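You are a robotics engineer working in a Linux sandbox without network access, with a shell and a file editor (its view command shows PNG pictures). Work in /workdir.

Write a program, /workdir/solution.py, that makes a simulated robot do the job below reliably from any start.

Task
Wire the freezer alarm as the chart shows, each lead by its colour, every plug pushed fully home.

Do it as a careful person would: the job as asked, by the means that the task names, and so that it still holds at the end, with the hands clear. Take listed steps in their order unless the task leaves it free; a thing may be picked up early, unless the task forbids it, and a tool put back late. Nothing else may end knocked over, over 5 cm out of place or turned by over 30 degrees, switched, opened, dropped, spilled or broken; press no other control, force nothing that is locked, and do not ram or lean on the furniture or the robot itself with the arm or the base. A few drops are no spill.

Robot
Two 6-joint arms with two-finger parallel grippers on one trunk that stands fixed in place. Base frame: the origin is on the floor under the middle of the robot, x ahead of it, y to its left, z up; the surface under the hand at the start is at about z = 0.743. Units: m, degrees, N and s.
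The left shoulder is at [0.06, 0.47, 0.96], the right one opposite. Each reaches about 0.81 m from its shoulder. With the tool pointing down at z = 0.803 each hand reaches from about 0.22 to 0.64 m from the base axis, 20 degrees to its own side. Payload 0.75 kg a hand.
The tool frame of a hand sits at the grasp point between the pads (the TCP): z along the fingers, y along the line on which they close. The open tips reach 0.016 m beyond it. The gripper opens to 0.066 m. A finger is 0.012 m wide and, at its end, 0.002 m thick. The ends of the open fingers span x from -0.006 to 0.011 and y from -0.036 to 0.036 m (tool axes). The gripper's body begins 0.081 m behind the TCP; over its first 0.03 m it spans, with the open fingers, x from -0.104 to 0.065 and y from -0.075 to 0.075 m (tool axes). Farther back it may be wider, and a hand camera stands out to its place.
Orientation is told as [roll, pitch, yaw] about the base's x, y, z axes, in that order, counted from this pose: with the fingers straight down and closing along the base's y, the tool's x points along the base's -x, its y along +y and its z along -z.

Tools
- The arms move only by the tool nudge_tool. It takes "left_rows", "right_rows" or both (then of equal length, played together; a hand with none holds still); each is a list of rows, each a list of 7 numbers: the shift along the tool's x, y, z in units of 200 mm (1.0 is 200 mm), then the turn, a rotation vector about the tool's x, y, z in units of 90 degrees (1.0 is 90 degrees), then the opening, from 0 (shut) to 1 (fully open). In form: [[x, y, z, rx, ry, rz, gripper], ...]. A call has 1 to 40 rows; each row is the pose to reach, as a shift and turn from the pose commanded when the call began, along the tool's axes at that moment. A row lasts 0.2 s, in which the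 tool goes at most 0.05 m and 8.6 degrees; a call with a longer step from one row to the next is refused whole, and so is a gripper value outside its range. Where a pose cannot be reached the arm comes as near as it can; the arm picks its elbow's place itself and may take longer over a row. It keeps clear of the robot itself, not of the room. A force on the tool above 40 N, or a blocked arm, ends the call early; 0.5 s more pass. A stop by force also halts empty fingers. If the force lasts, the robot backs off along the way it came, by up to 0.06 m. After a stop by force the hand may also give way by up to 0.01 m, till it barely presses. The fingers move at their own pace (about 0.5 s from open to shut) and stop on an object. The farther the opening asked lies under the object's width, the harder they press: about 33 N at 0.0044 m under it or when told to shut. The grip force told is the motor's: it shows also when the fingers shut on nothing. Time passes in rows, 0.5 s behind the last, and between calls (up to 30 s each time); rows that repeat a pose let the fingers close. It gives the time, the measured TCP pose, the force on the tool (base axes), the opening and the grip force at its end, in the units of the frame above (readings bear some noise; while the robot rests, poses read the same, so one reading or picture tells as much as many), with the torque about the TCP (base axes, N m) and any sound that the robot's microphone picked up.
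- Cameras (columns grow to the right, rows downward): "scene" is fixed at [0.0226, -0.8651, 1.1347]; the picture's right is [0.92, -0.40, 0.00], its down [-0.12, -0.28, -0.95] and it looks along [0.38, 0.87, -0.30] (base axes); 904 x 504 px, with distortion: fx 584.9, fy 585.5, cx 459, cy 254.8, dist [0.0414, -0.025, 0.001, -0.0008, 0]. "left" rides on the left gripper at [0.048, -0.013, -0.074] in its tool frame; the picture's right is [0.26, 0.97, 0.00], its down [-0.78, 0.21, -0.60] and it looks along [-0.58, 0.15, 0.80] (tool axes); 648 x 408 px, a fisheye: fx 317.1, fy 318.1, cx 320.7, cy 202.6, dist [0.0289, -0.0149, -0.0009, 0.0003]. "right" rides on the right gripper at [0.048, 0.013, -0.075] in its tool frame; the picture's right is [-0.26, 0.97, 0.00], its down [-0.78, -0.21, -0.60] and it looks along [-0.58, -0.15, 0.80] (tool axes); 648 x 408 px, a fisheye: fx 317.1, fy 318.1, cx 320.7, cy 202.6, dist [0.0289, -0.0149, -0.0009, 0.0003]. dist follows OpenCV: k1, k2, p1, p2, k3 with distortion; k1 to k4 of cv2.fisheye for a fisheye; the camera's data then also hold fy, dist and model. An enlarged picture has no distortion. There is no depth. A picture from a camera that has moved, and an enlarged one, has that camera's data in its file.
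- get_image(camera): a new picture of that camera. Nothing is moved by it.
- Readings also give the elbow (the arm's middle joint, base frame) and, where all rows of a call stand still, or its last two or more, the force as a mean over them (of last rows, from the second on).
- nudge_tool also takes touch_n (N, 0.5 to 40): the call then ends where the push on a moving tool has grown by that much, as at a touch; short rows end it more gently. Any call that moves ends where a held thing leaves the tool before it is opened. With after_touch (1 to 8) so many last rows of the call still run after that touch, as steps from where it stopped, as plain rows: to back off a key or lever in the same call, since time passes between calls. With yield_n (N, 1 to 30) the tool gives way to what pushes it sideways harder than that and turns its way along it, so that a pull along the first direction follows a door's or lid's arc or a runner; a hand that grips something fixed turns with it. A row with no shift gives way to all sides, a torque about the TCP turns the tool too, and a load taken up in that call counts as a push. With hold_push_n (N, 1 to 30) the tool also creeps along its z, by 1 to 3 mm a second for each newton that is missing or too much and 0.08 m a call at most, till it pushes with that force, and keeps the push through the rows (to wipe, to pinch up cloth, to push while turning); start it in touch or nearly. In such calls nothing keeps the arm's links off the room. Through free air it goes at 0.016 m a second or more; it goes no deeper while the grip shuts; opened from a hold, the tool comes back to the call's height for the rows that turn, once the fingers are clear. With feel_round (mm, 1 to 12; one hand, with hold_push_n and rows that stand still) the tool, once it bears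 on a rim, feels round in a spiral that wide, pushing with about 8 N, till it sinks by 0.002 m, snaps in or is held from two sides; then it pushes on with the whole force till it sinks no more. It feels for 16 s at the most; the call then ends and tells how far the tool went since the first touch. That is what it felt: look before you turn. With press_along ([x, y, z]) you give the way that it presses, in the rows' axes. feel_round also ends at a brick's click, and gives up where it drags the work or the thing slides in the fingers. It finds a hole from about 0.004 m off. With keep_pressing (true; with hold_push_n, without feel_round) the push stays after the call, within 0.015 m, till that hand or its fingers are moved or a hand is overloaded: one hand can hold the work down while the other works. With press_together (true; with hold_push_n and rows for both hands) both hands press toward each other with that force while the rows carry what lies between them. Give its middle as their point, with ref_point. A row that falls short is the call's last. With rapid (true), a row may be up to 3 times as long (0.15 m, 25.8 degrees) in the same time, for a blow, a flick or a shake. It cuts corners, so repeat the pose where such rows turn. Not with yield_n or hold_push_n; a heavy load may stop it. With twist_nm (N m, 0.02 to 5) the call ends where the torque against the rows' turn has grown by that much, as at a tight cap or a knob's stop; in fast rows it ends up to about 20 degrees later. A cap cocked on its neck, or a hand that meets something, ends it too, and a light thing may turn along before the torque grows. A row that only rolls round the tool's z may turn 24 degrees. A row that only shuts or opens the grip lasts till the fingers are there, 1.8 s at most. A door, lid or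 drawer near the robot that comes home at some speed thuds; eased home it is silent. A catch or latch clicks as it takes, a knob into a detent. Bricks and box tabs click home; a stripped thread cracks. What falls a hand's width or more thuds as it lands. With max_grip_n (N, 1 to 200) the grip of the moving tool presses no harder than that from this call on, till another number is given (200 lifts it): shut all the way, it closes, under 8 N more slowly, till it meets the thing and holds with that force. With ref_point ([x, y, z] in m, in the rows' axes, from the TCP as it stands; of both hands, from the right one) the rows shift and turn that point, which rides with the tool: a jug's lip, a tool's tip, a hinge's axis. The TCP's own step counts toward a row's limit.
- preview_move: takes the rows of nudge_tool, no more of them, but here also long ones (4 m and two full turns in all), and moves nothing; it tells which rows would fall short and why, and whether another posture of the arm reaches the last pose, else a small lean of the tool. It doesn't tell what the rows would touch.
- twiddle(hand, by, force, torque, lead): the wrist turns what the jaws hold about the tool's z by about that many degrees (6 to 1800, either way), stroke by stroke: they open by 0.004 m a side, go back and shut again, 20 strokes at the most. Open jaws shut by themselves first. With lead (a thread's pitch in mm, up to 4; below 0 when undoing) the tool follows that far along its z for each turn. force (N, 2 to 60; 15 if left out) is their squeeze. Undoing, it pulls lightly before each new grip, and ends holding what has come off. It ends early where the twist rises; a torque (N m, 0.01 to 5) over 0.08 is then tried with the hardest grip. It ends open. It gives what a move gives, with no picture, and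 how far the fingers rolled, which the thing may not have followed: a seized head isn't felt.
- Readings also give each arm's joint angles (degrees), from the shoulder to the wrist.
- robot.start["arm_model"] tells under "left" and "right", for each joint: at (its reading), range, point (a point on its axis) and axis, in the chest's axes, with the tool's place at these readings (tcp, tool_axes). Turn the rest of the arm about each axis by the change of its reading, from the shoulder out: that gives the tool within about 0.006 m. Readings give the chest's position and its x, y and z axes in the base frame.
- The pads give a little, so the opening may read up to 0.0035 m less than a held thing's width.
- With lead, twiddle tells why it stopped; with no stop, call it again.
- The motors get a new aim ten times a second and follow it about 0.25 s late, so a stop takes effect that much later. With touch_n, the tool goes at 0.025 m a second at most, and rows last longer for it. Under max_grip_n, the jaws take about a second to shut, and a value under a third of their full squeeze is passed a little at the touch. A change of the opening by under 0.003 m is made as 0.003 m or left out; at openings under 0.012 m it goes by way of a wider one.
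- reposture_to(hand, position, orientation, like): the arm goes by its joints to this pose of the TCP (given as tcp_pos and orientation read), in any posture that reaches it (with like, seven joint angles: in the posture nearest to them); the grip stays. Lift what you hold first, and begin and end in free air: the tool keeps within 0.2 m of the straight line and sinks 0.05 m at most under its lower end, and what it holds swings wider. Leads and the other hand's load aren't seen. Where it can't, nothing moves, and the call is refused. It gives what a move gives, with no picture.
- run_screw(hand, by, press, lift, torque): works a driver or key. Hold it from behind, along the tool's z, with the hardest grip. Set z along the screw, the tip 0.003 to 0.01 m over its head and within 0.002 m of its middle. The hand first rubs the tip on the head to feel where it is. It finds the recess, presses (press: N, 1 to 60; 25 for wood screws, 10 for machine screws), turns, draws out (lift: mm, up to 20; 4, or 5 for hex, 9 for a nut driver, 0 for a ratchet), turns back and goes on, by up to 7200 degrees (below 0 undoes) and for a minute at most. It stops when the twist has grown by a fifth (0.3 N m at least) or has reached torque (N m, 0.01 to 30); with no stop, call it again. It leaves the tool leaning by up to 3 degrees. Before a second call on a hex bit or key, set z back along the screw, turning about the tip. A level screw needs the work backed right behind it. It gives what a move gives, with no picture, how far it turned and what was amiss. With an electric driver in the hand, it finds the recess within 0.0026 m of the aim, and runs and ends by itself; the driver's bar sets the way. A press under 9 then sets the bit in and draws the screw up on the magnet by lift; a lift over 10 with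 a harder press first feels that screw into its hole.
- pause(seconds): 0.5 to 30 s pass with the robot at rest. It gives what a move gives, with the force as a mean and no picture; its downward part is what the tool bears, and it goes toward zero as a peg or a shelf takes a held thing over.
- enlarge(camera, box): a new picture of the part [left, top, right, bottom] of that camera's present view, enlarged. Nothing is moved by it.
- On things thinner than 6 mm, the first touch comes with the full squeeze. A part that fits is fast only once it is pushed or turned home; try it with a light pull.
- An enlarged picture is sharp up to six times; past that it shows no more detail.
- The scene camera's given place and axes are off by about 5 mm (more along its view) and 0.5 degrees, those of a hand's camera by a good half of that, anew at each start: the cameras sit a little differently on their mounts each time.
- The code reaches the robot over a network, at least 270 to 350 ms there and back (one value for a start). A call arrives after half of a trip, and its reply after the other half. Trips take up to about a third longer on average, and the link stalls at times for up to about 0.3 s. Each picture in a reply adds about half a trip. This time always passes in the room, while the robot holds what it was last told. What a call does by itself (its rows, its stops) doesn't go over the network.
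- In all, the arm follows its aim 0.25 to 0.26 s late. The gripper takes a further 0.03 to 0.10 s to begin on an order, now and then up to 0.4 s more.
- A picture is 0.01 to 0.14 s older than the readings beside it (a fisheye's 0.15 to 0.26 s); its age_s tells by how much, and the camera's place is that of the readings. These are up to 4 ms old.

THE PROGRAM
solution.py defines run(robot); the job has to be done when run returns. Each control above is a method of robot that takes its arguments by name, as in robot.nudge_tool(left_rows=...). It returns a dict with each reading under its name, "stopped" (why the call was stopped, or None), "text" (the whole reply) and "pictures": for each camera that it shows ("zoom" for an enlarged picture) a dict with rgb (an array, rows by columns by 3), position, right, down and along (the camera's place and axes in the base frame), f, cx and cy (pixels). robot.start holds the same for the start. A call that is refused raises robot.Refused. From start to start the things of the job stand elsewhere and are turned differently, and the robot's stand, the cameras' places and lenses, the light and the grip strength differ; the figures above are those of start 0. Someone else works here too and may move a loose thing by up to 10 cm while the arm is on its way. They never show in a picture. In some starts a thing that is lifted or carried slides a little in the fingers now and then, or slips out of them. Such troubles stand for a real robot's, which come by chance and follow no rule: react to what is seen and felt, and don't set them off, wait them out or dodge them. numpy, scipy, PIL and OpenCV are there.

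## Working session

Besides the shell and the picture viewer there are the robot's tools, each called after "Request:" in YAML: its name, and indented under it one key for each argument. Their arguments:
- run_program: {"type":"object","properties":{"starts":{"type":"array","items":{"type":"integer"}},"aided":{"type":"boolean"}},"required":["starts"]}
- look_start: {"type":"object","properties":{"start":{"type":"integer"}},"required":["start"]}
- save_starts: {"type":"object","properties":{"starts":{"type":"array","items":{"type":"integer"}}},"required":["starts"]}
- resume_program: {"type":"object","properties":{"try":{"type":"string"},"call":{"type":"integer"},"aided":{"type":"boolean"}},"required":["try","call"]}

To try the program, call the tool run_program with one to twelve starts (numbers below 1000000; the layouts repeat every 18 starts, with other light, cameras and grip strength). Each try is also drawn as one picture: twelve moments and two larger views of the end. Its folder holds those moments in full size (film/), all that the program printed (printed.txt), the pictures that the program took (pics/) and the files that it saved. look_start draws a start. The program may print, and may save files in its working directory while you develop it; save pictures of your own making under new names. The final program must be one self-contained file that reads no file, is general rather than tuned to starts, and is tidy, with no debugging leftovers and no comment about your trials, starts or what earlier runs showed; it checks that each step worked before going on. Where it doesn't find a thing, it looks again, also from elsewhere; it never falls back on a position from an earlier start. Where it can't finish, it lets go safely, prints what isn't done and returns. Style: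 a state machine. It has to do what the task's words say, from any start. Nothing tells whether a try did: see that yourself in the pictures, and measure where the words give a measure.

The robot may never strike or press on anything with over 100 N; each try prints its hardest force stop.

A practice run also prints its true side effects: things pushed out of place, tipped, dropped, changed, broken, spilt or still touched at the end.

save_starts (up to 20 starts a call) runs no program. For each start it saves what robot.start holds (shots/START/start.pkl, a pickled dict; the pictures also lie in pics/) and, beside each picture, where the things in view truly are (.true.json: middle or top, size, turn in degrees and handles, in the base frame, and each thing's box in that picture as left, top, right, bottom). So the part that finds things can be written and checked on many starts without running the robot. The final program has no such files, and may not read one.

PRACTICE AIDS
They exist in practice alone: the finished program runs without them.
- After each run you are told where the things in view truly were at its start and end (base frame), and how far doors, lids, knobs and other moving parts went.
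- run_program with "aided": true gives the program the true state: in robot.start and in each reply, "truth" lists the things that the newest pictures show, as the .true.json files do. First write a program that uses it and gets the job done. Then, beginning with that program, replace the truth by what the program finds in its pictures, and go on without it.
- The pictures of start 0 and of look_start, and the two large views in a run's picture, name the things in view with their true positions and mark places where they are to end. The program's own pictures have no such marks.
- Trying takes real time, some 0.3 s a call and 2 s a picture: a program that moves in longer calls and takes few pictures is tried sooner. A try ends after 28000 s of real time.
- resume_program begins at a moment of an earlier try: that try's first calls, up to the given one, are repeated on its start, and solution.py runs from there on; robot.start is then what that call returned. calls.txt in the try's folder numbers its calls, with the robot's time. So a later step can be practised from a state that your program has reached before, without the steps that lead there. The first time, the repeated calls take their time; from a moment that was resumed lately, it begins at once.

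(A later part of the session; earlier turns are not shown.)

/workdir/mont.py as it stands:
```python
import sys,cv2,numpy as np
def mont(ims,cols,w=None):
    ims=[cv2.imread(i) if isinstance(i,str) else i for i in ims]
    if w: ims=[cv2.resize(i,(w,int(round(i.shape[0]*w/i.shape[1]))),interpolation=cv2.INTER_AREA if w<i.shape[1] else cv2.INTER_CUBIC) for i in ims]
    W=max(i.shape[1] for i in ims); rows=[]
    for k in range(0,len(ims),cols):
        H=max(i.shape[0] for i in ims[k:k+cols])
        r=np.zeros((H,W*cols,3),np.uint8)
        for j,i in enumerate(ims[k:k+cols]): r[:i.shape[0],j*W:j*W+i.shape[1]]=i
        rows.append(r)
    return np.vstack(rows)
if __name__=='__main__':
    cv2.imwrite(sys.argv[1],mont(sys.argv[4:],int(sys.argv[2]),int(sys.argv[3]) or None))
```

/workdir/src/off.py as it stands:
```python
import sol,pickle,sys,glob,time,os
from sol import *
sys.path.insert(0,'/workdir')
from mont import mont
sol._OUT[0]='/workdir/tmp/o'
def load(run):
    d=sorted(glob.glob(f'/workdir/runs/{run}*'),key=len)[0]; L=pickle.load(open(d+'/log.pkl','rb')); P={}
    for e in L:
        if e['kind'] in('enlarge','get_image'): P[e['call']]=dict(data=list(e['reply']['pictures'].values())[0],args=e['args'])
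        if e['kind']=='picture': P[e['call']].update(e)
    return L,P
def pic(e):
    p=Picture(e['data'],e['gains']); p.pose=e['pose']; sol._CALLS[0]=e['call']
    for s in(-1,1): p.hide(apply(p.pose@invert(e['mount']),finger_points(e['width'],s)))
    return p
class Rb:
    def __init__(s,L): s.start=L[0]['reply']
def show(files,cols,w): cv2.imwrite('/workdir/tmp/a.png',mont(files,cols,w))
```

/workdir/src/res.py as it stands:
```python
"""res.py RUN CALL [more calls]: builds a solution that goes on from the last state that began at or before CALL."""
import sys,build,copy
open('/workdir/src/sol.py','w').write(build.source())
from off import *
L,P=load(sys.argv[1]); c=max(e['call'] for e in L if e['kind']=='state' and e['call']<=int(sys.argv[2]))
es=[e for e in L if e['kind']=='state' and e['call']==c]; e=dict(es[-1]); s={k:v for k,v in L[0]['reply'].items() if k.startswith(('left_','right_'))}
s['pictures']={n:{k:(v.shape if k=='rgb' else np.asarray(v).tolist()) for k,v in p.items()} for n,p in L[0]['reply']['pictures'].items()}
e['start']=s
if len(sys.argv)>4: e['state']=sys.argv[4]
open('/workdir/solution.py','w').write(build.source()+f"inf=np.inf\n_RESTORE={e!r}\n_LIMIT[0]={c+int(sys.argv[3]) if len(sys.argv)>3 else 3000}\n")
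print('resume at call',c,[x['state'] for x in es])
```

```bash
cd /workdir/src && cat s5*.py s4*.py
```

```text
# ---------------------------------------------------------------------------------------------
# Planning
# ---------------------------------------------------------------------------------------------

GRASP_OPENING = 19.0
VIEW_OPENING = 36.0
HOVER = 60.0
TRANSIT_Z = 65.0
STAND_OFF = 22.0
LOOP_DEPTH = 160.0
CROWDED = 1000.0
HAND_POINTS = np.vstack([HAND_BODY, *(finger_points(GRASP_OPENING, side) for side in (-1, 1))])


@dataclass
class Job:
    """One arm takes one plug, either to its socket or first to a better spot on the table."""
    socket: Socket
    arm: Arm
    cost: float
    plug: Plug = None
    grip: np.ndarray = None
    spot: np.ndarray = None

    @property
    def level_grip(self):
        """The grip, rolled about the pin until both fingertips are equally high."""
        return invert(held_pose(invert(self.grip)))


def attitude(yaw=0.0, tilt=0.0, roll=0.0):
    """The tool facing along a heading, with its fingers tilted forward and rolled sideways."""
    return turn("z", yaw) @ turn("x", roll) @ turn("y", -tilt) @ TOOL_DOWN


def view_pose(arm, target, yaw, tilt, distance):
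    """The pose from which the hand's camera sees a point clear of the fingers."""
    sight = arm.mount[:3, 3] + distance * unit(np.array([-0.2, 0.1 * arm.side, 1.0]))
    return shift(*target) @ attitude(yaw, tilt) @ shift(*-sight)


def grip_pose(tilt, roll, along):
    """The tool's pose in a lying plug's frame, with the fingertips all but on the table."""
    pose = attitude(0, tilt, roll)
    corners = apply(pose, grid((-TIP_HALF_WIDTH, TIP_HALF_WIDTH), (-9, 9), (0,)))
    depth = (PLUG_RADIUS - 0.5 + corners[:, 2].min()) / -pose[2, 2]
    return shift(along) @ pose @ shift(z=depth - TIP_Z)


def clearance(arm, pose):
    """How far the hand is from the boxes, the chart and the robot's own platform."""
    def gap(points, box):
        return np.linalg.norm(points - np.clip(points, *box), axis=1).min()

    points = apply(pose, HAND_POINTS)
    return min(gap(apply(arm.board, points), PLATFORM) - 12,
               *(gap(points, box) for box in BOXES.values()))


def strain(arm, *poses, slack=0.0):
    """How awkward these poses are for an arm; infinite if one of them cannot be taken."""
    joints = np.array([arm.joints_for(pose) for pose in poses])
    margin = arm.linkage.margins(joints).min()
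    room = min(clearance(arm, pose) for pose in poses) if margin > -slack else 0
    if room < 4 - slack:
        return np.inf
    twist = np.degrees(abs(joints[:, 3]).max())
    return max(0, 15 - margin) + 2 * max(0, 10 - room) + max(0, twist - 80) / 5


def insertion_roll(arm, socket, held):
    """The cost and angle of the best roll about the pin for pushing a held plug into a socket."""
    def cost(roll):
        home = socket.mouth @ turn("x", roll) @ invert(held)
        return abs(roll) / 3 + strain(arm, home, shift(-socket.depth - STAND_OFF) @ home,
                                      shift(-50, 0, TRANSIT_Z) @ home)

    lever = abs(apply(invert(arm.board), arm.linkage.shoulder)[1] - socket.y)
    return min((cost(roll) + max(0, lever - 420) / 6, roll) for roll in range(-30, 31, 10))


def grips(arm, plug, tilts, rolls, places):
    """The cost and pose of each way to grip a plug that the arm can manage."""
    x, y = plug.clutter[:, 0], abs(plug.clutter[:, 1])
    for tilt, roll in itertools.product(tilts, rolls):
        crowding, along = min((((y < 12) & (x < along + 7) & (x > along - 7 - tilt / 5)).sum()
                               + abs(along - PLUG_MIDDLE), along) for along in places)
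        grip = grip_pose(tilt, roll, along)
        cost = strain(arm, plug.pose @ grip, plug.pose @ grip @ shift(z=-HOVER))
        if cost < np.inf:
            yield cost + crowding + abs(roll) * (tilt + 10) / 60, grip


def direct_job(arm, plug, socket):
    """The best way for an arm to take a plug straight to its socket, if there is one."""
    jobs = []
    for tilt in (30, 24, 18, 37):
        pushing, _ = insertion_roll(arm, socket, invert(grip_pose(tilt, 0, PLUG_MIDDLE)))
        if pushing < np.inf:
            rolls = [roll for roll in range(-16, 17, 8) if abs(roll) + tilt < 46]
            jobs += [Job(socket, arm, cost + pushing + abs(tilt - 30) / 2, plug, grip)
                     for cost, grip in grips(arm, plug, [tilt], rolls, (-11, -14, -17, -20))]
    return min(jobs, key=lambda job: job.cost, default=None)


def cover_risk(sockets, plugs):
    """How much a lead's loop between two sockets is likely to hinder the taking of these plugs."""
    angles = np.linspace(0, np.pi, 60)
    loop = np.c_[-20 - LOOP_DEPTH * np.sin(angles),
                 np.interp(np.cos(angles), (-1, 1), [socket.y for socket in sockets])]
    return sum(np.exp(-(np.linalg.norm(loop - plug.middle[:2], axis=1).min() / 50) ** 2)
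               * np.interp(plug.middle[0], (-160, -80), (1, 3)) for plug in plugs)


def span(points, sockets):
    """The length of cord that it takes to reach each point from plugs in all these sockets."""
    ends = np.reshape([(-40, socket.y, 0) for socket in sockets], (-1, 3))
    return np.linalg.norm(points[..., None, :] - ends, axis=-1).sum(-1)


def free_spots(plug, socket, leads, ends):
    """Poses in which to lay a plug down, the best first. They strain neither its own lead nor one
    that it may catch; leads holds the points on each lead, and ends the sockets that it is in."""
    places = grid(np.arange(-270, -95, 20), np.arange(-500, 501, 25), (PLUG_Z,))
    goal = np.array([-120, socket.y, PLUG_Z])
    costs = (np.linalg.norm(places - plug.middle, axis=1)
             + 0.5 * np.linalg.norm(places - goal, axis=1))
    for colour, points in leads.items():
        reach = span(plug.middle, ends[colour]) + 10
        if colour == plug.colour:
            reach = max(reach, span(goal, ends[colour]) + 50)
        else:
            cord = KDTree(points)
            costs += 12 * np.maximum(0, 32 - cord.query(places)[0])
            if cord.query(plug.middle)[0] > 25:
                continue
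            reach = max(reach, np.percentile(span(points, ends[colour]), 70))
        costs[span(places, ends[colour]) > reach] = np.inf
    spots = sorted((cost + 0.8 * abs(yaw - heading(plug.pose)), index, yaw)
                   for index, cost in enumerate(costs) for yaw in range(-90, 91, 30))
    return [shift(*places[index]) @ turn("z", yaw) @ shift(-PLUG_MIDDLE)
            for cost, index, yaw in spots if cost < np.inf]


def moving_job(arms, plug, socket, spots):
    """The best way to move a plug to a spot from where it can go straight to its socket."""
    usual = grip_pose(30, 0, PLUG_MIDDLE)
    taker = min(arms, key=lambda arm: insertion_roll(arm, socket, invert(usual))[0])
    ways = [min((Job(socket, arm, cost + 40, plug, grip) for cost, grip in grips(
        arm, plug, (-12, 0, 12, 24, 36), range(-30, 31, 10), (-6, -10, -14, -18, -22, -33))),
        key=lambda job: job.cost, default=None) for arm in arms]
    for job in sorted(filter(None, ways), key=lambda job: job.cost):
        level = job.level_grip
        for spot in spots:
            if (taker.reaches(shift(15, -25 * taker.side) @ spot @ usual)
                    and strain(job.arm, spot @ level, shift(z=100) @ spot @ level) < 14
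                    and strain(taker, spot @ usual, spot @ usual @ shift(z=-HOVER)) < 5):
                job.spot = spot
                return job
    return None


def cord_pose(points, place):
    """The middle of the piece of a cord round a place, with x along the cord."""
    piece = points[np.linalg.norm(points - place, axis=1) < 20]
    if len(piece) < 8:
        raise Setback("the cord is not where it was expected")
    x, y, _ = np.linalg.eigh(np.cov(piece.T))[1][:, -1]
    return shift(*piece.mean(0)) @ turn("z", np.degrees(np.arctan2(y, x)))


def pulls(cord, end, others, sockets):
    """Places on a cord, each with the cost and way of its best pull on the loose end, the best
    first. The cost is CROWDED or more where the fingers would meet one of the other leads."""
    def crowding(points):
        return (np.maximum(0, 45 - others.query(points)[0])
                + np.maximum(0, abs(points[..., 0] + 170) - 60) / 2)

    holds = cord[np.unique(cord // 15, axis=0, return_index=True)[1]]
    holds = holds[KDTree(cord).query_ball_point(holds, 19, return_length=True) > 20][:, None]
    ways = grid(np.arange(-140, 141, 20), np.arange(-140, 141, 20), (0,))
    goals, tails = holds + ways, np.linalg.norm(holds - end, axis=2)
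    drawn = np.linalg.norm(goals - end, axis=2) - tails
    room = np.min([others.query(holds + part * ways)[0] for part in np.linspace(0, 1, 9)], axis=0)
    costs = (crowding(holds) + 2 * crowding(end + unit(goals - end) * drawn[..., None])
             + (np.linalg.norm(ways, axis=1) + tails) / 10 + CROWDED * (room < 15))
    usable = (tails > 45) & (drawn > 35) & (abs(goals[..., 0] + 175) < 100)
    if sockets:
        before, after = span(holds, sockets), span(goals, sockets)
        usable &= (before > 120) & (after > 60) & (after < before)
    costs[~usable] = np.inf
    return sorted(((row.min(), hold, ways[row.argmin()]) for hold, row in zip(holds, costs)),
                  key=lambda pull: pull[0])


def pulling_job(arms, colour, end, leads, sockets, most_cost):
    """The best way to draw a lead's loose end into the open; its other end is in these sockets."""
    others = KDTree(np.vstack([points for name, points in leads.items() if name != colour]))
    for cost, hold, way in pulls(leads[colour], end, others, sockets):
        if cost >= most_cost:
            break
        jobs = []
        for arm, yaw, tilt in itertools.product(arms, (0, 180), (0, 12, -12)):
            pose, grip = cord_pose(leads[colour], hold) @ turn("z", yaw), grip_pose(tilt, 0, 0)
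            spot = shift(*way) @ pose
            effort = abs(tilt) + strain(arm, pose @ grip, spot @ grip, shift(z=90) @ pose @ grip)
            jobs.append(Job(None, arm, effort, Plug(colour, pose), grip, spot))
        job = min(jobs, key=lambda job: job.cost)
        if job.cost < np.inf:
            return job
    return None


def held_pose(pose):
    """A plug's pose in the tool frame, rolled about its pin to line up with the fingers."""
    up = unit(np.cross(pose[:3, 0], (0, 1, 0)))
    return frame(np.column_stack([pose[:3, 0], np.cross(up, pose[:3, 0]), up]), pose[:3, 3])


def upright(pose):
    """A plug's pose, rolled about its pin so that its y axis is level."""
    return (shift(*pose[:3, 3]) @ turn("z", heading(pose))
            @ turn("y", -np.degrees(np.arcsin(pose[2, 0]))))


# ---------------------------------------------------------------------------------------------
# The arms
# ---------------------------------------------------------------------------------------------

class Linkage:
    """An arm's nominal kinematics in the base frame; joint angles are in radians."""

    UPPER_ARM = np.array([59.55, 0.0, 300.0])
    FOREARM = 300.0
    HAND = 199.7
    LIMITS = np.radians([(-150, 150), (-36, 67), (28, 168), (-150, 150), (8, 120), (-168, 168)])

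    def __init__(self, side):
        self.shoulder = np.array([60.0, 470.0 * side, 960.0])

    def chain(self, joints):
        """The tool's pose, and a point on and the direction of each joint's axis."""
        links = (shift(*self.shoulder), shift(), shift(*self.UPPER_ARM) @ turn("y", -90),
                 shift(self.FOREARM), shift(), shift())
        pose, points, axes = np.eye(4), [], []
        for link, axis, angle in zip(links, "zyyxyx", np.degrees(joints)):
            pose = pose @ link @ turn(axis, angle)
            points.append(pose[:3, 3])
            axes.append(pose[:3, "xyz".index(axis)])
        return pose @ shift(self.HAND) @ turn("y", 90), np.array(points), np.array(axes)

    def pose(self, joints):
        return self.chain(joints)[0]

    def jacobian(self, joints, point=(0, 0, 0)):
        """How a point given in the tool frame shifts, and the tool turns, with each joint."""
        pose, points, axes = self.chain(joints)
        return np.vstack([np.cross(axes, apply(pose, point) - points).T, axes.T])

    def solve(self, pose):
        """The joint angles for a pose, with the arm stretched out where it is too far."""
        wrist = apply(pose, (0, 0, -self.HAND)) - self.shoulder
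        upper = np.linalg.norm(self.UPPER_ARM)
        crook = np.arctan2(self.UPPER_ARM[0], self.UPPER_ARM[2])
        cosine = (wrist @ wrist - upper ** 2 - self.FOREARM ** 2) / (2 * upper * self.FOREARM)
        bend = np.arccos(np.clip(cosine, -1, 1))
        waist = np.arctan2(wrist[1], wrist[0])
        lean = (np.arctan2(np.hypot(*wrist[:2]), wrist[2]) - crook
                - np.arctan2(self.FOREARM * np.sin(bend), upper + self.FOREARM * np.cos(bend)))
        forearm = turn("z", np.degrees(waist)) @ turn("y", np.degrees(lean + bend + crook) - 90)
        rest = forearm.T @ pose @ turn("y", -90)
        return np.array([waist, lean, bend + crook, np.arctan2(rest[1, 0], -rest[2, 0]),
                         np.arccos(np.clip(rest[0, 0], -1, 1)), np.arctan2(rest[0, 1], rest[0, 2])])

    def margins(self, joints):
        """How many degrees each joint is inside its working range."""
        return np.degrees(np.minimum(joints - self.LIMITS[:, 0], self.LIMITS[:, 1] - joints))


class Arm:
    """One arm with its hand and camera. Its poses are true ones in the board's frame, except
    for reading and command, which are in the base frame as the motors know them."""

    STIFFNESS = 1000.0 * np.array([82, 255, 270, 65, 250, 20])
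    # A joint sticks while its command is within a band; gravity shifts and widens that band in
    # proportion to the tool's leverage on the joint.
    FRICTION = np.radians([0.16, 0.1, 0.25, 0.22, 0.2, 0.23])
    LOAD_FRICTION = np.radians([0, 0.7, 0.3, 0, 0, 0]) / 500
    SAG = np.radians([0, 1.0, 0.65, 1.8, 0.7, 0]) / 500
    MOST_WAIST_LAG = np.radians(6.6)
    FINGER_SEAT = shift(2.5)
    # Spread of the unknowns: the board's pose, the hand's seat, joint offsets and joint sag.
    UNKNOWNS = np.r_[40, 40, 15, 0.1, 0.1, 5, 2, 2, 2, 0.4, 0.4, 0.4,
                     0.005, 0.025, 0.025, 0.05, 0.05, 0.05, np.full(6, 5e-5)]

    def __init__(self, robot, name):
        self.robot, self.name = robot, name
        self.side = 1 if name == "left" else -1
        self.linkage = Linkage(self.side)
        self.read(robot.start)
        self.command, self.command_known = self.reading, False
        self.opening = self.width
        self.drag = np.zeros(6)
        self.lens = Picture(robot.start["pictures"][name])
        self.gains = white_balance(self.lens)
        self.nominal_mount = invert(self.reading) @ self.lens.pose
        self.mount = invert(self.FINGER_SEAT) @ self.nominal_mount
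        self.expect_board(np.eye(4))

    def expect_board(self, guess):
        self.board_guess = guess
        self.errors = np.zeros(len(self.UNKNOWNS))
        self.sightings = []
        self.trim = np.eye(4)

    def read(self, reply):
        rotation = Rotation.from_euler("xyz", reply[f"{self.name}_orientation"], degrees=True)
        position = 1000 * np.array(reply[f"{self.name}_tcp_pos"])
        self.reading = frame(rotation.as_matrix(), position) @ TOOL_DOWN
        self.joints = self.linkage.solve(self.reading)
        self.posture = list(reply[f"{self.name}_joint angles"])
        self.width = 1000 * reply[f"{self.name}_gripper_width"]
        self.force = np.linalg.norm(reply[f"{self.name}_contact_force"])
        self.heard = str(reply.get("heard", ""))

    @property
    def lag(self):
        return self.linkage.solve(self.command) - self.joints

    @property
    def board(self):
        return self.board_guess @ from_vector(self.errors[:6])

    @property
    def pose(self):
        return self.trim @ self.true_pose(self.joints, self.errors)

    def joint_errors(self, joints, errors):
        return errors[12:18] - errors[18:] * self.linkage.jacobian(joints)[2]

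    def true_pose(self, joints, errors):
        tool = self.linkage.pose(joints + self.joint_errors(joints, errors)) @ self.FINGER_SEAT
        return invert(self.board_guess @ from_vector(errors[:6])) @ tool @ from_vector(errors[6:12])

    def joints_for(self, pose):
        """The joint readings at which the tool truly has this pose."""
        seat = self.FINGER_SEAT @ from_vector(self.errors[6:12])
        true = self.linkage.solve(self.board @ invert(self.trim) @ pose @ invert(seat))
        return true - self.joint_errors(true - self.errors[12:18], self.errors)

    def reaches(self, pose):
        return self.linkage.margins(self.joints_for(pose)).min() > 0

    def calibrate(self, sighting):
        """Fits the board's pose and the arm's errors to all sightings of the labels."""
        self.sightings.append((self.joints, sighting))

        def misfit(errors):
            parts = [errors / self.UNKNOWNS]
            for joints, seen in self.sightings:
                expected = invert(self.true_pose(joints, errors) @ self.mount) @ seen.origin
                parts.append(seen.weights @ to_vector(invert(seen.pose) @ expected))
            return np.concatenate(parts)

        self.errors = least_squares(misfit, self.errors, x_scale=self.UNKNOWNS, loss="soft_l1",
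                                    f_scale=2.5, max_nfev=30).x
        note("calibration", self.name, self.board[:3, 3], heading(self.board), self.errors[6:12], np.degrees(self.errors[12:18]), "worst", abs(misfit(self.errors)[24:]).max())  # DEV

    def anchor(self, sighting):
        """Trims the arm's pose so that it agrees exactly with this sighting of the labels."""
        seen = sighting.origin @ invert(sighting.pose) @ invert(self.mount)
        self.trim = seen @ invert(self.true_pose(self.joints, self.errors))

    def drop_anchor(self):
        self.trim = np.eye(4)

    def look(self, box=None):
        """A new picture, enlarged to the box if one is given, with its camera's true pose."""
        if box is None:
            data = self.robot.get_image(camera=self.name)["pictures"][self.name]
        else:
            data = self.robot.enlarge(camera=self.name, box=box)["pictures"]["zoom"]
        picture = Picture(data, self.gains)
        self.reading = picture.pose @ invert(self.nominal_mount)
        self.joints = self.linkage.solve(self.reading)
        picture.pose = self.pose @ self.mount
        for side in (-1, 1):
            picture.hide(apply(self.pose, finger_points(self.width, side)))
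        keep(self, picture)  # DEV
        return picture

    def look_at(self, points, margin):
        """An enlarged picture of these points."""
        pixels = self.lens.project(apply(invert(self.pose @ self.mount), points))
        low = np.clip(pixels.min(0) - margin, 0, self.lens.size - 110)
        high = np.clip(pixels.max(0) + margin, low + 110, self.lens.size)
        return self.look([int(value) for value in (*low, *high)])

    def settle_command(self):
        """Commands the present pose outright, where the last command is not known exactly."""
        if self.command_known:
            return
        pose = self.linkage.pose(self.joints + self.band(self.joints)[0])
        angles = Rotation.from_matrix((pose @ TOOL_DOWN)[:3, :3]).as_euler("xyz", degrees=True)
        with contextlib.suppress(self.robot.Refused):
            reply = self.robot.reposture_to(hand=self.name, position=(pose[:3, 3] / 1000).tolist(),
                                            orientation=angles.tolist(), like=self.posture)
            self.command, self.command_known = pose, True
            self.take(reply)

    def take(self, reply):
        self.read(reply)
        note_reply(self, reply)  # DEV
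        if reply["stopped"]:
            self.command, self.command_known = self.reading, False
            raise Setback(f"the {self.name} arm was {reply['stopped']}")

    def play(self, commands):
        """Sends commanded poses, one for each row."""
        for first in range(0, len(commands), 18):
            batch = commands[first:first + 18]
            steps = [to_vector(invert(self.command) @ pose) for pose in batch]
            grip = min(1.0, self.opening / FULL_OPENING)
            rows = [np.r_[step[:3] / 200, step[3:] / 90, grip].tolist() for step in steps]
            reply = self.robot.nudge_tool(**{f"{self.name}_rows": rows})
            self.command = batch[-1]
            self.take(reply)

    def glide(self, joints, step):
        """The commanded poses that lead to these joint angles, the tool going straight."""
        start, goal = self.linkage.solve(self.command), self.linkage.pose(joints)
        way = goal[:3, 3] - self.command[:3, 3]
        count = int(max(np.linalg.norm(way) / step, np.degrees(abs(joints - start).max()) / 9)) + 1
        while True:
            poses = [self.command]
            for part in np.arange(1, count + 1) / count:
                between = start + part * (joints - start)
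                for _ in range(3):
                    miss = self.command[:3, 3] + part * way - self.linkage.pose(between)[:3, 3]
                    lever = self.linkage.jacobian(between)[:3, :3]
                    between[:3] += np.linalg.solve(lever.T @ lever + 900 * np.eye(3), lever.T @ miss)
                poses.append(self.linkage.pose(between))
            moves = np.array([to_vector(invert(a) @ b) for a, b in zip(poses, poses[1:])])
            excess = max(np.linalg.norm(moves[:, :3], axis=1).max() / 45,
                         np.linalg.norm(moves[:, 3:], axis=1).max() / 6.5)
            if excess <= 1:
                return poses[1:]
            count = int(count * excess) + 1

    def band(self, joints):
        """The middle and half the width of the lags at which each joint sticks."""
        leverage = self.linkage.jacobian(joints)[2]
        return self.SAG * leverage + self.drag, self.FRICTION + self.LOAD_FRICTION * abs(leverage)

    def learn_drag(self, before):
        """Shifts each joint's band to agree with a move through free air."""
        middle, width = self.band(self.joints)
        moved, tension = self.joints - before, self.lag - middle
        trust = np.clip((np.degrees(abs(moved)) - 0.08) / 0.4, 0, 0.4)
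        change = trust * (tension - np.sign(moved) * width)
        self.drag += np.clip(change, 0.6 * (tension - width), 0.6 * (tension + width))

    def travel(self, pose, step=30.0):
        """Goes to a pose through free air, to within a few millimetres."""
        joints = self.joints_for(pose)
        if self.linkage.margins(joints).min() < -2.5:
            raise Setback(f"the {self.name} arm cannot reach its goal")
        self.drag /= 2
        middle, width = self.band(joints)
        note_path(self, self.glide(joints, step))  # DEV
        self.play(self.glide(joints + middle + np.clip(joints - self.joints, -width, width), step))

    def steer(self, pose, point=(0, 0, TIP_Z), turning=True):
        """A short move that brings a point of the tool to its place in this pose, allowing for
        the joints that stick until their command has crossed their band."""
        goal = self.linkage.pose(self.joints_for(pose))
        spin = to_vector(goal @ invert(self.reading))[3:]
        spin *= turning and np.linalg.norm(spin) > 1.0
        error = self.board[:3, :3] @ (apply(pose, point) - apply(self.pose, point))
        jacobian = self.linkage.jacobian(self.joints, point)
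        middle, width = self.band(self.joints)
        tension, move = self.lag - middle, error.copy()
        for _ in range(300):
            pull = tension + np.linalg.solve(jacobian, np.r_[move, np.radians(spin)])
            miss = error - jacobian[:3] @ (pull - np.clip(pull, -width, width))
            if np.linalg.norm(miss) < 0.1:
                break
            move += 0.3 * miss
        before, pivot = self.joints, shift(*apply(self.command, point))
        count = int(max(np.linalg.norm(move) / 4, np.linalg.norm(spin) / 3)) + 1
        self.play([pivot @ from_vector(np.r_[move, spin] * part) @ invert(pivot) @ self.command
                   for part in np.arange(1, count + 1) / count])
        self.learn_drag(before)

    def give(self, point, force):
        """How far the joints yield to a push along the board's x at a point of the tool. What the
        waist cannot bear is made up for by leaning sideways."""
        levers = self.board[:3, :3].T @ self.linkage.jacobian(self.joints, point)[:3]
        torques, most = force * levers[0], self.MOST_WAIST_LAG * self.STIFFNESS[0]
        torques += levers[1] * (np.clip(torques[0], -most, most) - torques[0]) / levers[1, 0]
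        return torques / self.STIFFNESS

    def press(self, pose, point, force):
        """Slides on along the board's x to a pose, pushing with this force."""
        middle, width = self.band(self.joints)
        forward = np.r_[self.board[:3, 0], 0, 0, 0]
        rates = np.linalg.solve(self.linkage.jacobian(self.joints), forward)
        lag = middle + np.clip(3 * rates, -width, width) + self.give(point, force)
        self.play(self.glide(self.joints_for(pose) + lag, 8.0))

    def rock(self, pose, point, force, axis, degrees):
        """Pushes with this force while swinging a little about the point, to undo a jam."""
        middle, width = self.band(self.joints)
        lag, pivot = middle + self.give(point, force), shift(*apply(pose, point))
        one, rest, other = (
            self.joints_for(pivot @ turn(axis, side * degrees) @ invert(pivot) @ pose) + lag
            for side in (1, 0, -1))
        way = np.clip(3 * (one - rest), -width, width)
        swings = one + way, rest - way, other - way, other - way, rest + way
        self.play(self.glide(swings[0], 15.0) + [self.linkage.pose(swing) for swing in swings])

    def relax(self):
        """Takes the load off the joints without moving the tool."""
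        self.play(self.glide(self.joints + self.band(self.joints)[0], 15.0))

    def grip(self, opening):
        self.opening = opening
        self.play([self.command] * 3)
```

```bash
cd /workdir/src && cat s1*.py; sed -n 1,140p s2*.py | cut -c1-130
```

```text
"""Wire the freezer alarm as its chart shows, with every plug pushed fully home.

Lengths are in millimetres. Poses are 4 x 4 matrices, most of them in the board's frame: its origin
is the alarm unit's middle socket, x runs into the sockets, y to the left and z up. A plug's frame
sits where the pin leaves the body, with x along the pin. The state machine is the class Wiring.
"""
import contextlib
import copy
import itertools
from collections import Counter
from dataclasses import dataclass

import cv2
import numpy as np
from scipy.optimize import least_squares, linear_sum_assignment
from scipy.spatial import KDTree
from scipy.spatial.transform import Rotation


class Setback(Exception):
    """A step did not work out; the state machine decides how to go on."""


# ---------------------------------------------------------------------------------------------
# Poses
# ---------------------------------------------------------------------------------------------

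def frame(rotation, position):
    pose = np.eye(4)
    pose[:3, :3], pose[:3, 3] = rotation, position
    return pose


def shift(x=0.0, y=0.0, z=0.0):
    return frame(np.eye(3), (x, y, z))


def turn(axis, degrees):
    i, j = {"x": (1, 2), "y": (2, 0), "z": (0, 1)}[axis]
    pose = np.eye(4)
    pose[i, i] = pose[j, j] = np.cos(np.radians(degrees))
    pose[j, i] = np.sin(np.radians(degrees))
    pose[i, j] = -pose[j, i]
    return pose


def invert(pose):
    return frame(pose[:3, :3].T, -pose[:3, :3].T @ pose[:3, 3])


def apply(pose, points):
    return np.asarray(points, float) @ pose[:3, :3].T + pose[:3, 3]


def from_vector(vector):
    """The pose for a shift and a rotation vector in degrees."""
    return frame(Rotation.from_rotvec(np.radians(vector[3:])).as_matrix(), vector[:3])


def to_vector(pose):
    return np.r_[pose[:3, 3], np.degrees(Rotation.from_matrix(pose[:3, :3]).as_rotvec())]


def heading(pose):
    """The direction of a pose's x axis as seen from above, in degrees."""
    return np.degrees(np.arctan2(pose[1, 0], pose[0, 0]))


def unit(vectors):
    return vectors / (np.linalg.norm(vectors, axis=-1, keepdims=True) + 1e-12)


def grid(*axes):
    return np.stack(np.meshgrid(*axes, indexing="ij"), -1).reshape(-1, len(axes)).astype(float)


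def fill(low, high, step):
    """Points that fill a box, corners included."""
    return grid(*(np.linspace(a, b, int(np.ceil((b - a) / step)) + 1) for a, b in zip(low, high)))


# ---------------------------------------------------------------------------------------------
# The things of the job
# ---------------------------------------------------------------------------------------------

@dataclass(frozen=True)
class Socket:
    name: str
    y: float
    on_alarm: bool
    radius: float = 2.2
    depth: float = 14.0

    @property
    def mouth(self):
        return shift(y=self.y)

    def __str__(self):
        return f"the alarm's {self.name}" if self.on_alarm else f"the {self.name} box"


SOCKETS = (
    Socket("LAMP", 360, False), Socket("WHITE FREEZER", 220, False),
    Socket("A", 90, True), Socket("B", 45, True), Socket("BELL", 0, True),
    Socket("LAMP", -45, True), Socket("DC IN", -90, True, 3.25, 10.0),
    Socket("BLACK FREEZER", -180, False), Socket("BELL", -280, False),
    Socket("BATTERY", -380, False, 3.25, 10.0),
)
BOXES = {
    "lamp": ((0, 325, -30), (68, 395, 33)),
    "dome": ((16, 342, 33), (52, 378, 72)),
    "white": ((0, 179, -30), (60, 261, 37)),
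    "white probe": ((22, 212, 37), (38, 228, 77)),
    "alarm": ((0, -119, -30), (80, 119, 62)),
    "black": ((0, -221, -30), (60, -139, 37)),
    "black probe": ((22, -188, 37), (38, -172, 77)),
    "bell": ((0, -316, -30), (70, -244, 43)),
    "battery": ((0, -416, -30), (85, -344, 37)),
    "board": ((-8, -440, -45), (98, 425, -30)),
    "chart": ((120, -360, -45), (350, 360, 330)),
}
TABLE_Z = -45.0
TABLE_HEIGHT = 740.0
WORK_AREA = ((-297, -628), (40, 628))
PLUG_RADIUS = 6.5
PLUG_Z = TABLE_Z + PLUG_RADIUS
PLUG_MIDDLE = -14.0
PLUG_SEATED_X = 1.0
PLUG_BODY = ((0, 5.8), (-0.2, 6.3), (-0.7, 6.5), (-26.7, 6.5), (-27.35, 6.33), (-27.83, 5.85),
             (-28, 5.2))
PLUG_SLEEVE = ((-28, 4.2), (-38, 3.05))
PLUG_PIN = ((0, 3.2), (14, 3.2))
PLUG_CORD = ((-38, 2.4), (-52, 4.0))

# Lowest and highest hue in degrees, and least saturation.
LEAD_COLOURS = {
    "red": (-35, 12, 0.5), "orange": (12, 36, 0.5), "yellow": (38, 70, 0.45),
    "green": (95, 170, 0.4), "purple": (250, 310, 0.35),
}
COLOURS = {**LEAD_COLOURS, "blue": (195, 240, 0.5), "wood": (20, 50, 0.25)}

# Text, y of its middle, z of its base line, height, width, and whether it is light on dark.
LABELS = (
    ("LAMP", 360.35, 12.72, 14.25, 57.62, True), ("WHITE", 220.35, 24.38, 8.72, 40.34, False),
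    ("FREEZER", 220.33, 10.68, 8.78, 58.42, False), ("A", 90.22, 12.19, 12.87, 13.55, False),
    ("B", 45.3, 12.23, 12.93, 13.45, False), ("BELL", 0.26, 13.84, 9.77, 37.0, False),
    ("LAMP", -44.69, 14.2, 9.02, 36.78, False), ("DC IN", -89.65, 14.02, 9.41, 37.22, False),
    ("Frostrell", 88.0, 43.83, 7.22, 41.43, False), ("FREEZER", 37.52, 43.83, 7.22, 48.37, False),
    ("ALARM", -7.74, 43.83, 7.22, 37.31, False), ("BLACK", -179.76, 24.28, 8.85, 43.85, True),
    ("FREEZER", -179.76, 10.62, 8.85, 58.45, True), ("BELL", -279.86, 16.52, 16.3, 61.47, True),
    ("BATTERY", -379.88, 17.3, 9.35, 61.69, True),
)

# The typeface at a height of 100: each letter's advance, outline and holes.
GLYPHS = {
    "A": (105.0, "101,0 80,0 72,26 33,26 25,0 4,0 40,100 65,100 | 52,85 38,41 67,41"),
    "B": (105.0, "91,10 80,3 71,1 10,0 10,100 67,99 80,96 86,91 92,82 91,67 84,57 74,53 87,49 "
                 "97,38 98,24 96,16 | 71,67 71,76 66,82 57,84 31,84 31,60 60,60 66,62 | 77,34 "
                 "72,41 63,44 31,44 31,16 69,17 76,24"),
    "C": (105.0, "67,-1 49,-1 29,5 19,12 9,29 6,50 9,72 19,88 34,98 56,101 76,98 91,89 100,74 "
                 "81,69 76,77 70,82 62,85 51,85 37,79 30,69 27,56 28,40 32,27 40,19 52,15 68,17 "
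                 "77,23 83,34 101,27 94,15 87,8 80,4"),
    "D": (105.0, "85,87 95,72 99,51 96,32 88,17 79,8 64,2 10,0 10,100 61,99 75,94 | 63,80 50,84 "
                 "31,84 31,16 53,16 61,19 67,23 74,32 78,46 77,61 72,72"),
    "E": (96.9, "10,0 10,100 88,100 88,84 31,84 31,59 84,59 84,43 31,43 31,16 91,16 91,0"),
    "F": (88.8, "83,100 83,84 31,84 31,53 82,53 82,37 31,37 31,0 10,0 10,100"),
    "H": (105.0, "95,0 74,0 74,43 31,43 31,0 10,0 10,100 31,100 31,60 74,60 74,100 95,100"),
    "I": (40.4, "10,0 10,100 31,100 31,0"),
    "K": (105.0, "104,0 79,0 43,46 31,36 31,0 10,0 10,100 31,100 31,55 76,100 100,100 57,58"),
    "L": (88.8, "84,0 10,0 10,100 31,100 31,16 84,16"),
    "M": (121.1, "111,0 93,0 93,82 68,0 53,0 27,82 28,0 10,0 10,100 38,100 61,25 83,100 111,100"),
    "N": (105.0, "95,0 71,0 27,77 28,0 10,0 10,100 34,100 78,22 77,100 95,100"),
    "P": (96.9, "82,92 90,82 92,73 91,59 86,49 78,41 66,36 31,35 31,0 10,0 10,100 60,100 75,96 "
                "| 69,77 58,83 31,84 31,51 56,51 65,54 70,63"),
    "R": (105.0, "102,0 78,0 55,38 31,38 31,0 10,0 10,100 71,99 80,97 90,90 97,75 96,60 87,48 "
                 "75,42 | 74,77 63,83 31,84 31,54 61,54 70,57 75,65"),
    "T": (88.8, "87,100 87,84 55,84 55,0 34,0 34,84 2,84 2,100"),
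    "W": (137.2, "111,0 86,0 69,79 50,0 25,0 0,100 21,100 39,20 57,100 81,100 98,20 116,100 "
                 "137,100"),
    "Y": (96.9, "59,0 38,0 38,41 2,100 24,100 48,58 73,100 95,100 59,41"),
    "Z": (88.8, "85,0 4,0 4,15 58,84 10,84 10,100 82,100 82,85 28,16 85,16"),
    "r": (56.6, "10,0 10,77 29,77 29,60 35,72 39,76 46,78 54,77 54,61 46,62 39,60 32,51 30,41 "
                "30,0"),
    "o": (88.8, "83,38 81,22 73,9 60,1 44,-1 28,1 16,9 8,22 6,38 8,55 16,68 28,76 44,78 61,76 "
                "73,68 81,55 | 52,63 39,64 35,62 29,53 27,38 28,27 33,17 39,13 49,13 54,15 "
                "60,24 62,38 61,50 58,58"),
    "s": (80.8, "69,7 55,0 35,-1 19,2 9,10 5,19 23,22 28,14 41,12 51,13 56,19 56,24 52,27 22,35"
                " 11,44 9,51 8,59 10,65 17,72 27,77 45,78 57,76 68,69 73,58 55,56 51,63 41,65 "
                "30,63 26,57 28,53 31,51 59,43 70,36 74,30 75,22 74,16"),
    "t": (48.4, "30,-1 22,0 16,4 13,10 11,63 2,63 2,77 12,77 19,95 31,95 31,77 46,77 46,63 "
                "31,63 32,19 36,13 47,13 47,1"),
    "e": (80.8, "42,-1 26,1 15,9 8,21 6,39 8,56 15,68 27,76 42,78 56,75 67,67 74,54 76,35 27,35"
                " 30,20 38,13 49,13 53,16 56,21 75,19 67,8 56,1 | 27,47 57,47 52,61 48,64 42,66"
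                " 35,64 31,61"),
    "l": (40.4, "10,0 10,105 30,105 30,0"),
    " ": (40.4, ""),
}
KERNING = {"AT": -10.8, "RY": -5.4, " A": -8.0}


def set_text(text):
    """The text's outlines, each with a flag for holes, and its width."""
    outlines, x = [], 0.0
    for index, letter in enumerate(text):
        advance, shape = GLYPHS[letter]
        for number, part in enumerate(filter(None, shape.split("|"))):
            corners = np.array([corner.split(",") for corner in part.split()], float)
            outlines.append((corners + (x, 0), number > 0))
        x += advance + KERNING.get(text[index:index + 2], 0)
    return outlines, x


def trace(corners, step, closed=True):
    """Evenly spaced points along a polyline, with its direction at each."""
    corners = np.vstack([corners, corners[:1]]) if closed else np.asarray(corners, float)
    sides = np.diff(corners, axis=0)
    ends = np.r_[0, np.cumsum(np.linalg.norm(sides, axis=1))]
    along = np.arange(step / 2, ends[-1], step)
    side = np.searchsorted(ends, along) - 1
    directions = unit(sides[side])
    return corners[side] + directions * (along - ends[side])[:, None], directions
```

```bash
cd /workdir/src && ls ../runs | tail -20; python3 res.py 030_start16 483 200 scan; cat ../pr.sh; cat ../summ.py; cat ../seat.py
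```

```text
026_start5
026_start6
027_start4
028_start1
028_start2
028_start3
028_start5
028_start6
029_start10
029_start11
029_start6
029_start7
029_start8
029_start9
030_start12
030_start13
030_start14
030_start15
030_start16
030_start17
resume at call 483 ['choose', 'grasp']
#!/bin/bash
awk -v a=$2 -v b=$3 '/^#/{n=substr($1,2)+0} n>=a&&n<=b' /workdir/runs/$1/printed.txt | grep -vE "${4:-XXXX}" | sed 's/  */ /g' | cut -c1-150
import sys,re,glob
def summ(d,lo=0,hi=1e9):
    out=[];st='';tip='';push='';snap='';first=False
    sq=lambda s:re.sub(r'\s+',' ',s).replace('[ ','[').replace(' ]',']')
    short=lambda s:s.replace("the ","").replace("alarm's ","").replace(" FREEZER box","").replace(" box","b").replace('right','R').replace('left','L').replace('tilt ','t').replace('roll ','r').replace('along ','a').replace('cost ','c')
    for l in open(d+'/printed.txt'):
        l=l.rstrip(); m=re.match(r'#(\d+) +(.*)',l)
        if not m:
            if l.startswith('  '): continue
            if not l.startswith('The ') and out: out[-1][1]+=' !!'+re.sub(r'in row.*hand\): ','',l)[:80]
            elif not l.startswith('The '): print(l)
            continue
        n,t=int(m[1]),re.sub(r'(\d\.\d)\d',r'\1',sq(m[2]))
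        if t.startswith('JOB'): out.append([n,short(re.sub(r'\.\d*','',t[4:]))]); first=True
        elif t.startswith('STATE'):
            if st=='push' and out: out[-1][1]+=f' | in{tip}{snap} {push}'; snap=push=''
            st=t[6:]
            if st=='inspect' and not out[-1][1].startswith('inspect'): out.append([n,st])
            if st in('regrip',): out[-1][1]+=f' REGRIP#{n}'
        elif t.startswith('TIP'): tip=t[4:t.index(']')+1]
        elif t.startswith('push'):
            v=t.replace('[',' ').split(); push=f'{float(v[1]):.0f}N@{v[2]}'
            if 'snap' in t: snap=' snap'+push
        elif t.startswith('held') and first: v=t.replace('[',' ').replace(']',' ').split(); out[-1][1]+=f' held({v[3]},{v[5]})'+(' W'+v[-1] if float(v[-1])>12.1 else ''); first=False
        elif t.startswith('SEATED'): v=t[t.index('[')+1:-1].split(); out[-1][1]+=f" {short(t[7:t.index(' [')]) if out[-1][1].startswith('inspect') else 'S'}={v[0]}"
        elif ('leant' in t or 'NO BEAR' in t or 'TIGHT PATH 0' in t) and out: out[-1][1]+=f' !!#{n}'+t[:60]
    for n,t in out:
        if lo<=n<=hi and (len(sys.argv)>2 or not re.fullmatch(r'[^!|W]*(WHITE)?[^!|W]*\| [^!|]*snap[^!|]*S=[\d.]*',t)): print(f'#{n}',t)
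for d in sorted(glob.glob(f'/workdir/runs/{sys.argv[1]}')): print('==',d); summ(d,*map(int,sys.argv[2:]))
import sys,re,glob
for d in sorted(glob.glob(f'/workdir/runs/{sys.argv[1]}')):
    S={};f=None
    for l in open(d+'/printed.txt'):
        m=re.match(r'#\d+ +push ([\d.]+)',l)
        if m: f=float(m[1])
        m=re.match(r'#\d+ SEATED the (.*) \[ *(\S+)',l)
        if m: S.setdefault(m[1].replace("alarm's ","").replace(" FREEZER box","").replace(" box","b"),[]).append((f'({f:.0f})' if f else '')+f'{float(m[2]):.1f}'); f=None
    print(d[-8:],'; '.join(k+' '+','.join(v) for k,v in sorted(S.items())))
```

Request:
resume_program:
  try: "030_start16"
  call: 483
  aided: true

```text
start 16: the program ran to its end; ended at 1102 s after 218 calls; force stops 0; side effects: none; picture: runs/031_start16/film.png
truly, at the start (base frame, m): green lead middle [0.305, -0.087, 0.741]; green plug middle [0.36, 0.161, 0.744], turned -12.0 degrees; green plug middle [0.252, -0.336, 0.744], turned 168.0 degrees; yellow lead middle [0.478, 0.068, 0.741]; yellow plug middle [0.545, 0.271, 0.744], turned -17.0 degrees; yellow plug middle [0.413, -0.136, 0.744], turned 162.0 degrees; purple lead middle [0.471, -0.068, 0.741]; purple plug middle [0.489, 0.185, 0.744], turned 7.0 degrees; purple plug middle [0.437, -0.32, 0.744], turned 172.0 degrees; orange lead middle [0.408, 0.141, 0.741]; orange plug middle [0.462, 0.44, 0.744], turned -10.0 degrees; orange plug middle [0.353, -0.158, 0.744], turned 170.0 degrees; red lead middle [0.481, -0.149, 0.741]; red plug middle [0.518, 0.1, 0.744], turned -9.0 degrees; red plug middle [0.442, -0.398, 0.744], turned 171.0 degrees
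truly, at the end (base frame, m): green lead middle [0.425, -0.066, 0.759]; green plug middle [0.558, 0.052, 0.783], turned -97.0 degrees; green plug middle [0.524, -0.216, 0.783], turned -97.0 degrees; yellow lead middle [0.485, 0.073, 0.76]; yellow plug middle [0.574, 0.181, 0.783], turned -97.0 degrees; yellow plug middle [0.552, 0.008, 0.783], turned -97.0 degrees; purple lead middle [0.423, -0.15, 0.756]; purple plug middle [0.547, -0.037, 0.783], turned -97.0 degrees; purple plug middle [0.511, -0.315, 0.783], turned -98.0 degrees; orange lead middle [0.447, 0.136, 0.756]; orange plug middle [0.592, 0.32, 0.783], turned -97.0 degrees; orange plug middle [0.541, -0.082, 0.783], turned -97.0 degrees; red lead middle [0.406, -0.256, 0.756]; red plug middle [0.533, -0.126, 0.783], turned -97.0 degrees; red plug middle [0.496, -0.414, 0.783], turned -97.0 degrees; wiring chart middle [0.79, -0.065, 0.919], turned -101.0 degrees
 -0.46 -0.35  0.   -1.77 -0.6 ]
#671 held: tips at [-13.52   0.31  -1.28] tilt 21.64 width 11.50
#671 labels -180 support 0.96 moved [ 0.07 -0.46 -0.11  0.   -0.01  0.01]
#671 TIP [-20.85   1.1   -0.97] was [-21.75   0.86  -1.16] angles [-1.99  0.04]
#671 STATE align
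#672   step -17 [-17.79   1.14  -1.88] aim [0. 0.]
#673   step -14 [-14.58   0.54  -1.74] aim [0. 0.]
#674   step -11.50 [-12.12   0.63  -0.65] aim [0. 0.]
#675   step -9 [-9.88  0.24 -0.65] aim [0. 0.]
#676 plug green support 0.94 filled 0.99 0.00 moved [-0.28 -0.43  0.14  0.    0.58 -0.58]
#676 held: tips at [-13.22   0.3   -1.55] tilt 22.22 width 11.50
#676 labels -180 support 0.95 moved [ 0.17 -0.34  0.01  0.   -0.01  0.01]
#676 TIP [-9.26  0.99 -1.01] was [-8.88  1.08 -0.89] angles [0.74 0.33]
#677   step -6.50 [-6.43  1.4   0.33] aim [0. 0.]
#678   step -4 [-3.99  0.08  0.52] aim [0. 0.]
#679   step -1.80 [-1.33 -0.27 -0.57] aim [0. 0.]
#680   step 2.50 [ 2.22 -0.04 -0.88] aim [0. 0.]
#681 plug green support 1.00 filled 0.99 0.00 moved [ 0.21 -0.41 -0.09  0.   -0.4  -0.41]
#681 held: tips at [-13.45   0.32  -1.37] tilt 21.82 width 11.50
#681 labels -180 support 0.99 moved [ 0.1  -0.23 -0.11  0.   -0.01  0.01]
#681 TIP [ 2.57  0.28 -1.2 ] was [ 2.3   0.34 -1.32] angles [0.44 0.52]
#681 STATE push
#682   push 2.00 [ 3.85 -0.64  0.92] F 8.33 w 11.50 
#683   push 4.00 [ 4.21 -0.59  0.87] F 11.19 w 11.50 
#684   push 6.00 [ 6.31 -0.66  0.68] F 5.69 w 11.50 
#685   push 8.00 [ 9.35 -1.01  1.01] F 11.74 w 11.50 
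#686   push 10.00 [10.56 -0.54  0.81] F 7.49 w 11.50 
#687   push 10.00 [11.38 -0.56  0.05] F 7.64 w 11.80 
#688   push 11.00 [11.51 -0.63  0.  ] F 7.02 w 11.50 
#689   push 12.00 [11.82 -0.67  0.01] F 20.02 w 11.50 
#690   push 13.00 [12.31 -0.72 -0.39] F 9.42 w 11.80 
#691   push 14.00 [13.44 -0.51 -0.7 ] F 9.34 w 11.80 
#692   push 14.00 [13.97 -0.62 -0.69] F 9.53 w 11.80 
#693   push 15.00 [14.98 -0.86 -0.24] F 21.18 w 11.50 
#694   reply ['heard: snap']
#694   push 15.00 [16.06 -0.7  -0.4 ] F 10.87 w 11.80 snap
#695   push 17.00 [16.94 -0.95 -0.31] F 11.28 w 11.80 
#696   push 19.00 [17.26 -1.12 -0.34] F 11.20 w 11.80 
#697   push 21.00 [17.52 -1.08  0.  ] F 25.27 w 11.80 
#697 STATE release
#700 STATE check
#701 labels -180 support 1.00 moved [ 0.01 -0.02 -0.2  -0.   -0.01  0.  ]
#701 plug green support 0.89 filled 1.00 0.00 moved [ 2.95 -0.06  0.   -0.    0.    0.4 ]
#701 SEATED the BLACK FREEZER box [ 0.95 -0.06  0.   -0.    0.    0.4 ]
#701 STATE scan
DEV LIMIT
real 417 cpu 11
```

```bash
cd /workdir && python3 summ.py '031*' 0 2000; ./pr.sh 031_start16 483 560 'labels|step|push' | head -90; ls runs/031_start16 | grep map
```

```text
== /workdir/runs/031_start16
#491 red [-94 -59] -97 -> None R t0 r0 a0 c0 SPOT [-136 -193] -98
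#512 red [-102 -74] 68 -> DC IN R t24 r0 a-13 c8 held(-11.8,-3.4) | in[2.2 0.4 -0.9] snap10N@11.7 18N@12.7 S=0.7
#562 green [-221 170] 84 -> A L t30 r0 a-13 c8 held(-12.5,-2.4) | in[2.3 0.0 0.5] snap12N@16.8 18N@18.1 S=1.1
#617 green [-265 -298] -100 -> BLACK R t24 r-16 a-14 c16 held(-13.7,-0.1) !!align: the plug has slid in the fingers
#654 green [-230 -274] -92 -> BLACK R t24 r-8 a-13 c12 held(-12.5,-2.0) | in[2.5 0.2 -1.2] snap15N@16.0 21N@17.5 S=0.9 !!DEV LIMIT !!real 417 cpu 11
#483 STATE scan
#491 red (-62,39) 76deg s1.13;
#491 green (-222,170) 84deg s1.25; (-266,-331) -92deg s1.17;
#491 STATE choose
#491 PULL red end [-62. 39. -38.5] True
#491 STATE pull
#491 JOB red [-94.96 -59.13] -97.93 -> None right tilt 0.00 roll 0.00 along 0.00 cost 0.28 SPOT [-136.89 -193. ] -98
#500 cord moved [ 4. -1.11 0. ] at [-0.42 1.02 0.24 -0.4 0.57 0.21] width 2.20
#502 STATE let_go
#504 STATE scan
#512 red (-102,-74) 68deg s1.14;
#512 green (-222,170) 84deg s1.25; (-266,-332) -92deg s1.18;
#512 STATE choose
#512 STATE grasp
#512 JOB red [-102. -74.] 68.00 -> the alarm's DC IN right tilt 24.00 roll 0.00 along -13.45 cost 8.10 
#516 plug red support 0.88 filled 1.00 0.00 moved [ 1.58 0.02 -4.08 0. -3.31 0.28]
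#518 plug red support 0.89 filled 1.00 0.00 moved [-3.65 0.26 3.6 -0. 4.89 -0.5 ]
#519 descend 13 [ 1.31 1.11 0.42 0.12 -0.39 0.23] plug z -0.31
#520 descend 6 [1.23 0.2 1.41 0.06 0.01 0.14] plug z -0.31
#521 descend 0 [-0.77 0.45 0.03 0.07 -0.08 0.14] plug z -0.31
#524 plug red support 0.86 filled 1.00 0.00 moved [-0.49 -0.17 -0.29 -0. -1.3 -0.09]
#524 held: tips at [-11.83 0.16 -3.41] tilt 22.70 width 11.50
#524 STATE carry
#529 plug red support 0.97 filled 1.00 0.00 moved [ 0.94 -0.2 -0.4 -0. -2.37 0.45]
#529 held: tips at [-12.88 0.3 -2.48] tilt 20.34 width 11.80
#529 TIP [-20.6 0.53 -1.26] was [-21.49 0.4 -1.42] angles [-2.31 0.48]
#529 STATE align
#534 plug red support 0.94 filled 1.00 0.00 moved [ 0.05 -0.21 -0. -0. -0.11 0.42]
#534 held: tips at [-12.93 0.3 -2.45] tilt 20.22 width 11.80
#534 TIP [-8.07 0.34 -1.31] was [-8.05 0.13 -1.27] angles [-0.29 0.01]
#539 plug red support 0.95 filled 1.00 0.00 moved [-0.36 -0.16 0.17 -0. 0.6 0.3 ]
#539 held: tips at [-12.54 0.22 -2.75] tilt 20.83 width 11.80
#539 TIP [ 2.26 0.46 -0.99] was [ 2.37 0.46 -1.2 ] angles [ 0.38 -0.03]
#545 reply ['heard: snap']
#549 STATE release
#552 STATE check
#553 plug red support 0.72 filled 1.00 0.00 moved [ 2.71 0.09 -0. 0.01 -0. 0.1 ]
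#553 SEATED the alarm's DC IN [ 0.71 0.09 -0. 0.01 -0. 0.1 ]
#553 STATE scan
fit_0491_map.jpg
fit_0512_map.jpg
fit_0562_map.jpg
fit_0617_map.jpg
fit_0654_map.jpg
```

```bash
cd /workdir && python3 mont.py tmp/a.jpg 1 1100 runs/031_start16/fit_0491_map.jpg runs/031_start16/fit_0512_map.jpg; ./pr.sh 031_start16 617 654 'labels|step|push' | head -50; cd src; python3 res.py 030_start16 2000 150 scan
```

```text
#617 green (-266,-298) -100deg s1.18;
#617 STATE choose
#617 STATE grasp
#617 JOB green [-265.5 -298.5] -100.00 -> the BLACK FREEZER box right tilt 24.00 roll -16.00 along -14.50 cost 16.73 
#621 plug green support 0.87 filled 0.99 0.00 moved [ 2.68 -0.5 -2.34 0. 1. -2.45]
#623 plug green support 0.85 filled 1.00 0.00 moved [-0.03 -0.29 0.14 -0. -0.41 -0.14]
#624 descend 13 [ 0.21 -0.43 1.6 0.21 0.09 0.03] plug z -2.05
#625 descend 6 [-0.47 -0.98 0.89 0.18 0.06 0.09] plug z -2.05
#626 descend 0 [-0.36 -0.31 -1.61 0.16 0.15 0.09] plug z -2.05
#629 plug green support 0.80 filled 0.88 0.00 moved [ 0.44 -0.14 -1.21 0. -1.21 0.21]
#629 held: tips at [-13.72 0.19 -0.12] tilt 22.79 width 11.80
#629 STATE carry
#634 plug green support 0.95 filled 0.99 0.00 moved [ 1.46 -0.54 -0.62 0. -2.69 -0.25]
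#634 held: tips at [-15.14 0.47 1.21] tilt 20.09 width 11.50
#634 TIP [-20.61 0.71 -0.66] was [-22.04 0.48 -0.92] angles [-2.57 -0.16]
#634 STATE align
#639 plug green support 0.90 filled 0.99 0.00 moved [-0.18 -0.51 0.1 0. 0.29 -0.27]
#639 held: tips at [-14.97 0.44 1.04] tilt 20.38 width 11.50
#639 TIP [-8.9 0.06 -1.17] was [-8.59 0.31 -1.04] angles [-0.17 0.12]
align: the plug has slid in the fingers
#639 STATE recover
#639 STATE lay_down
#645 STATE scan
#654 green (-230,-274) -92deg s1.21;
#654 STATE choose
#654 STATE grasp
#654 JOB green [-230. -274.5] -92.00 -> the BLACK FREEZER box right tilt 24.00 roll -8.00 along -13.99 cost 12.20 
resume at call 811 ['inspect', 'finish']
```

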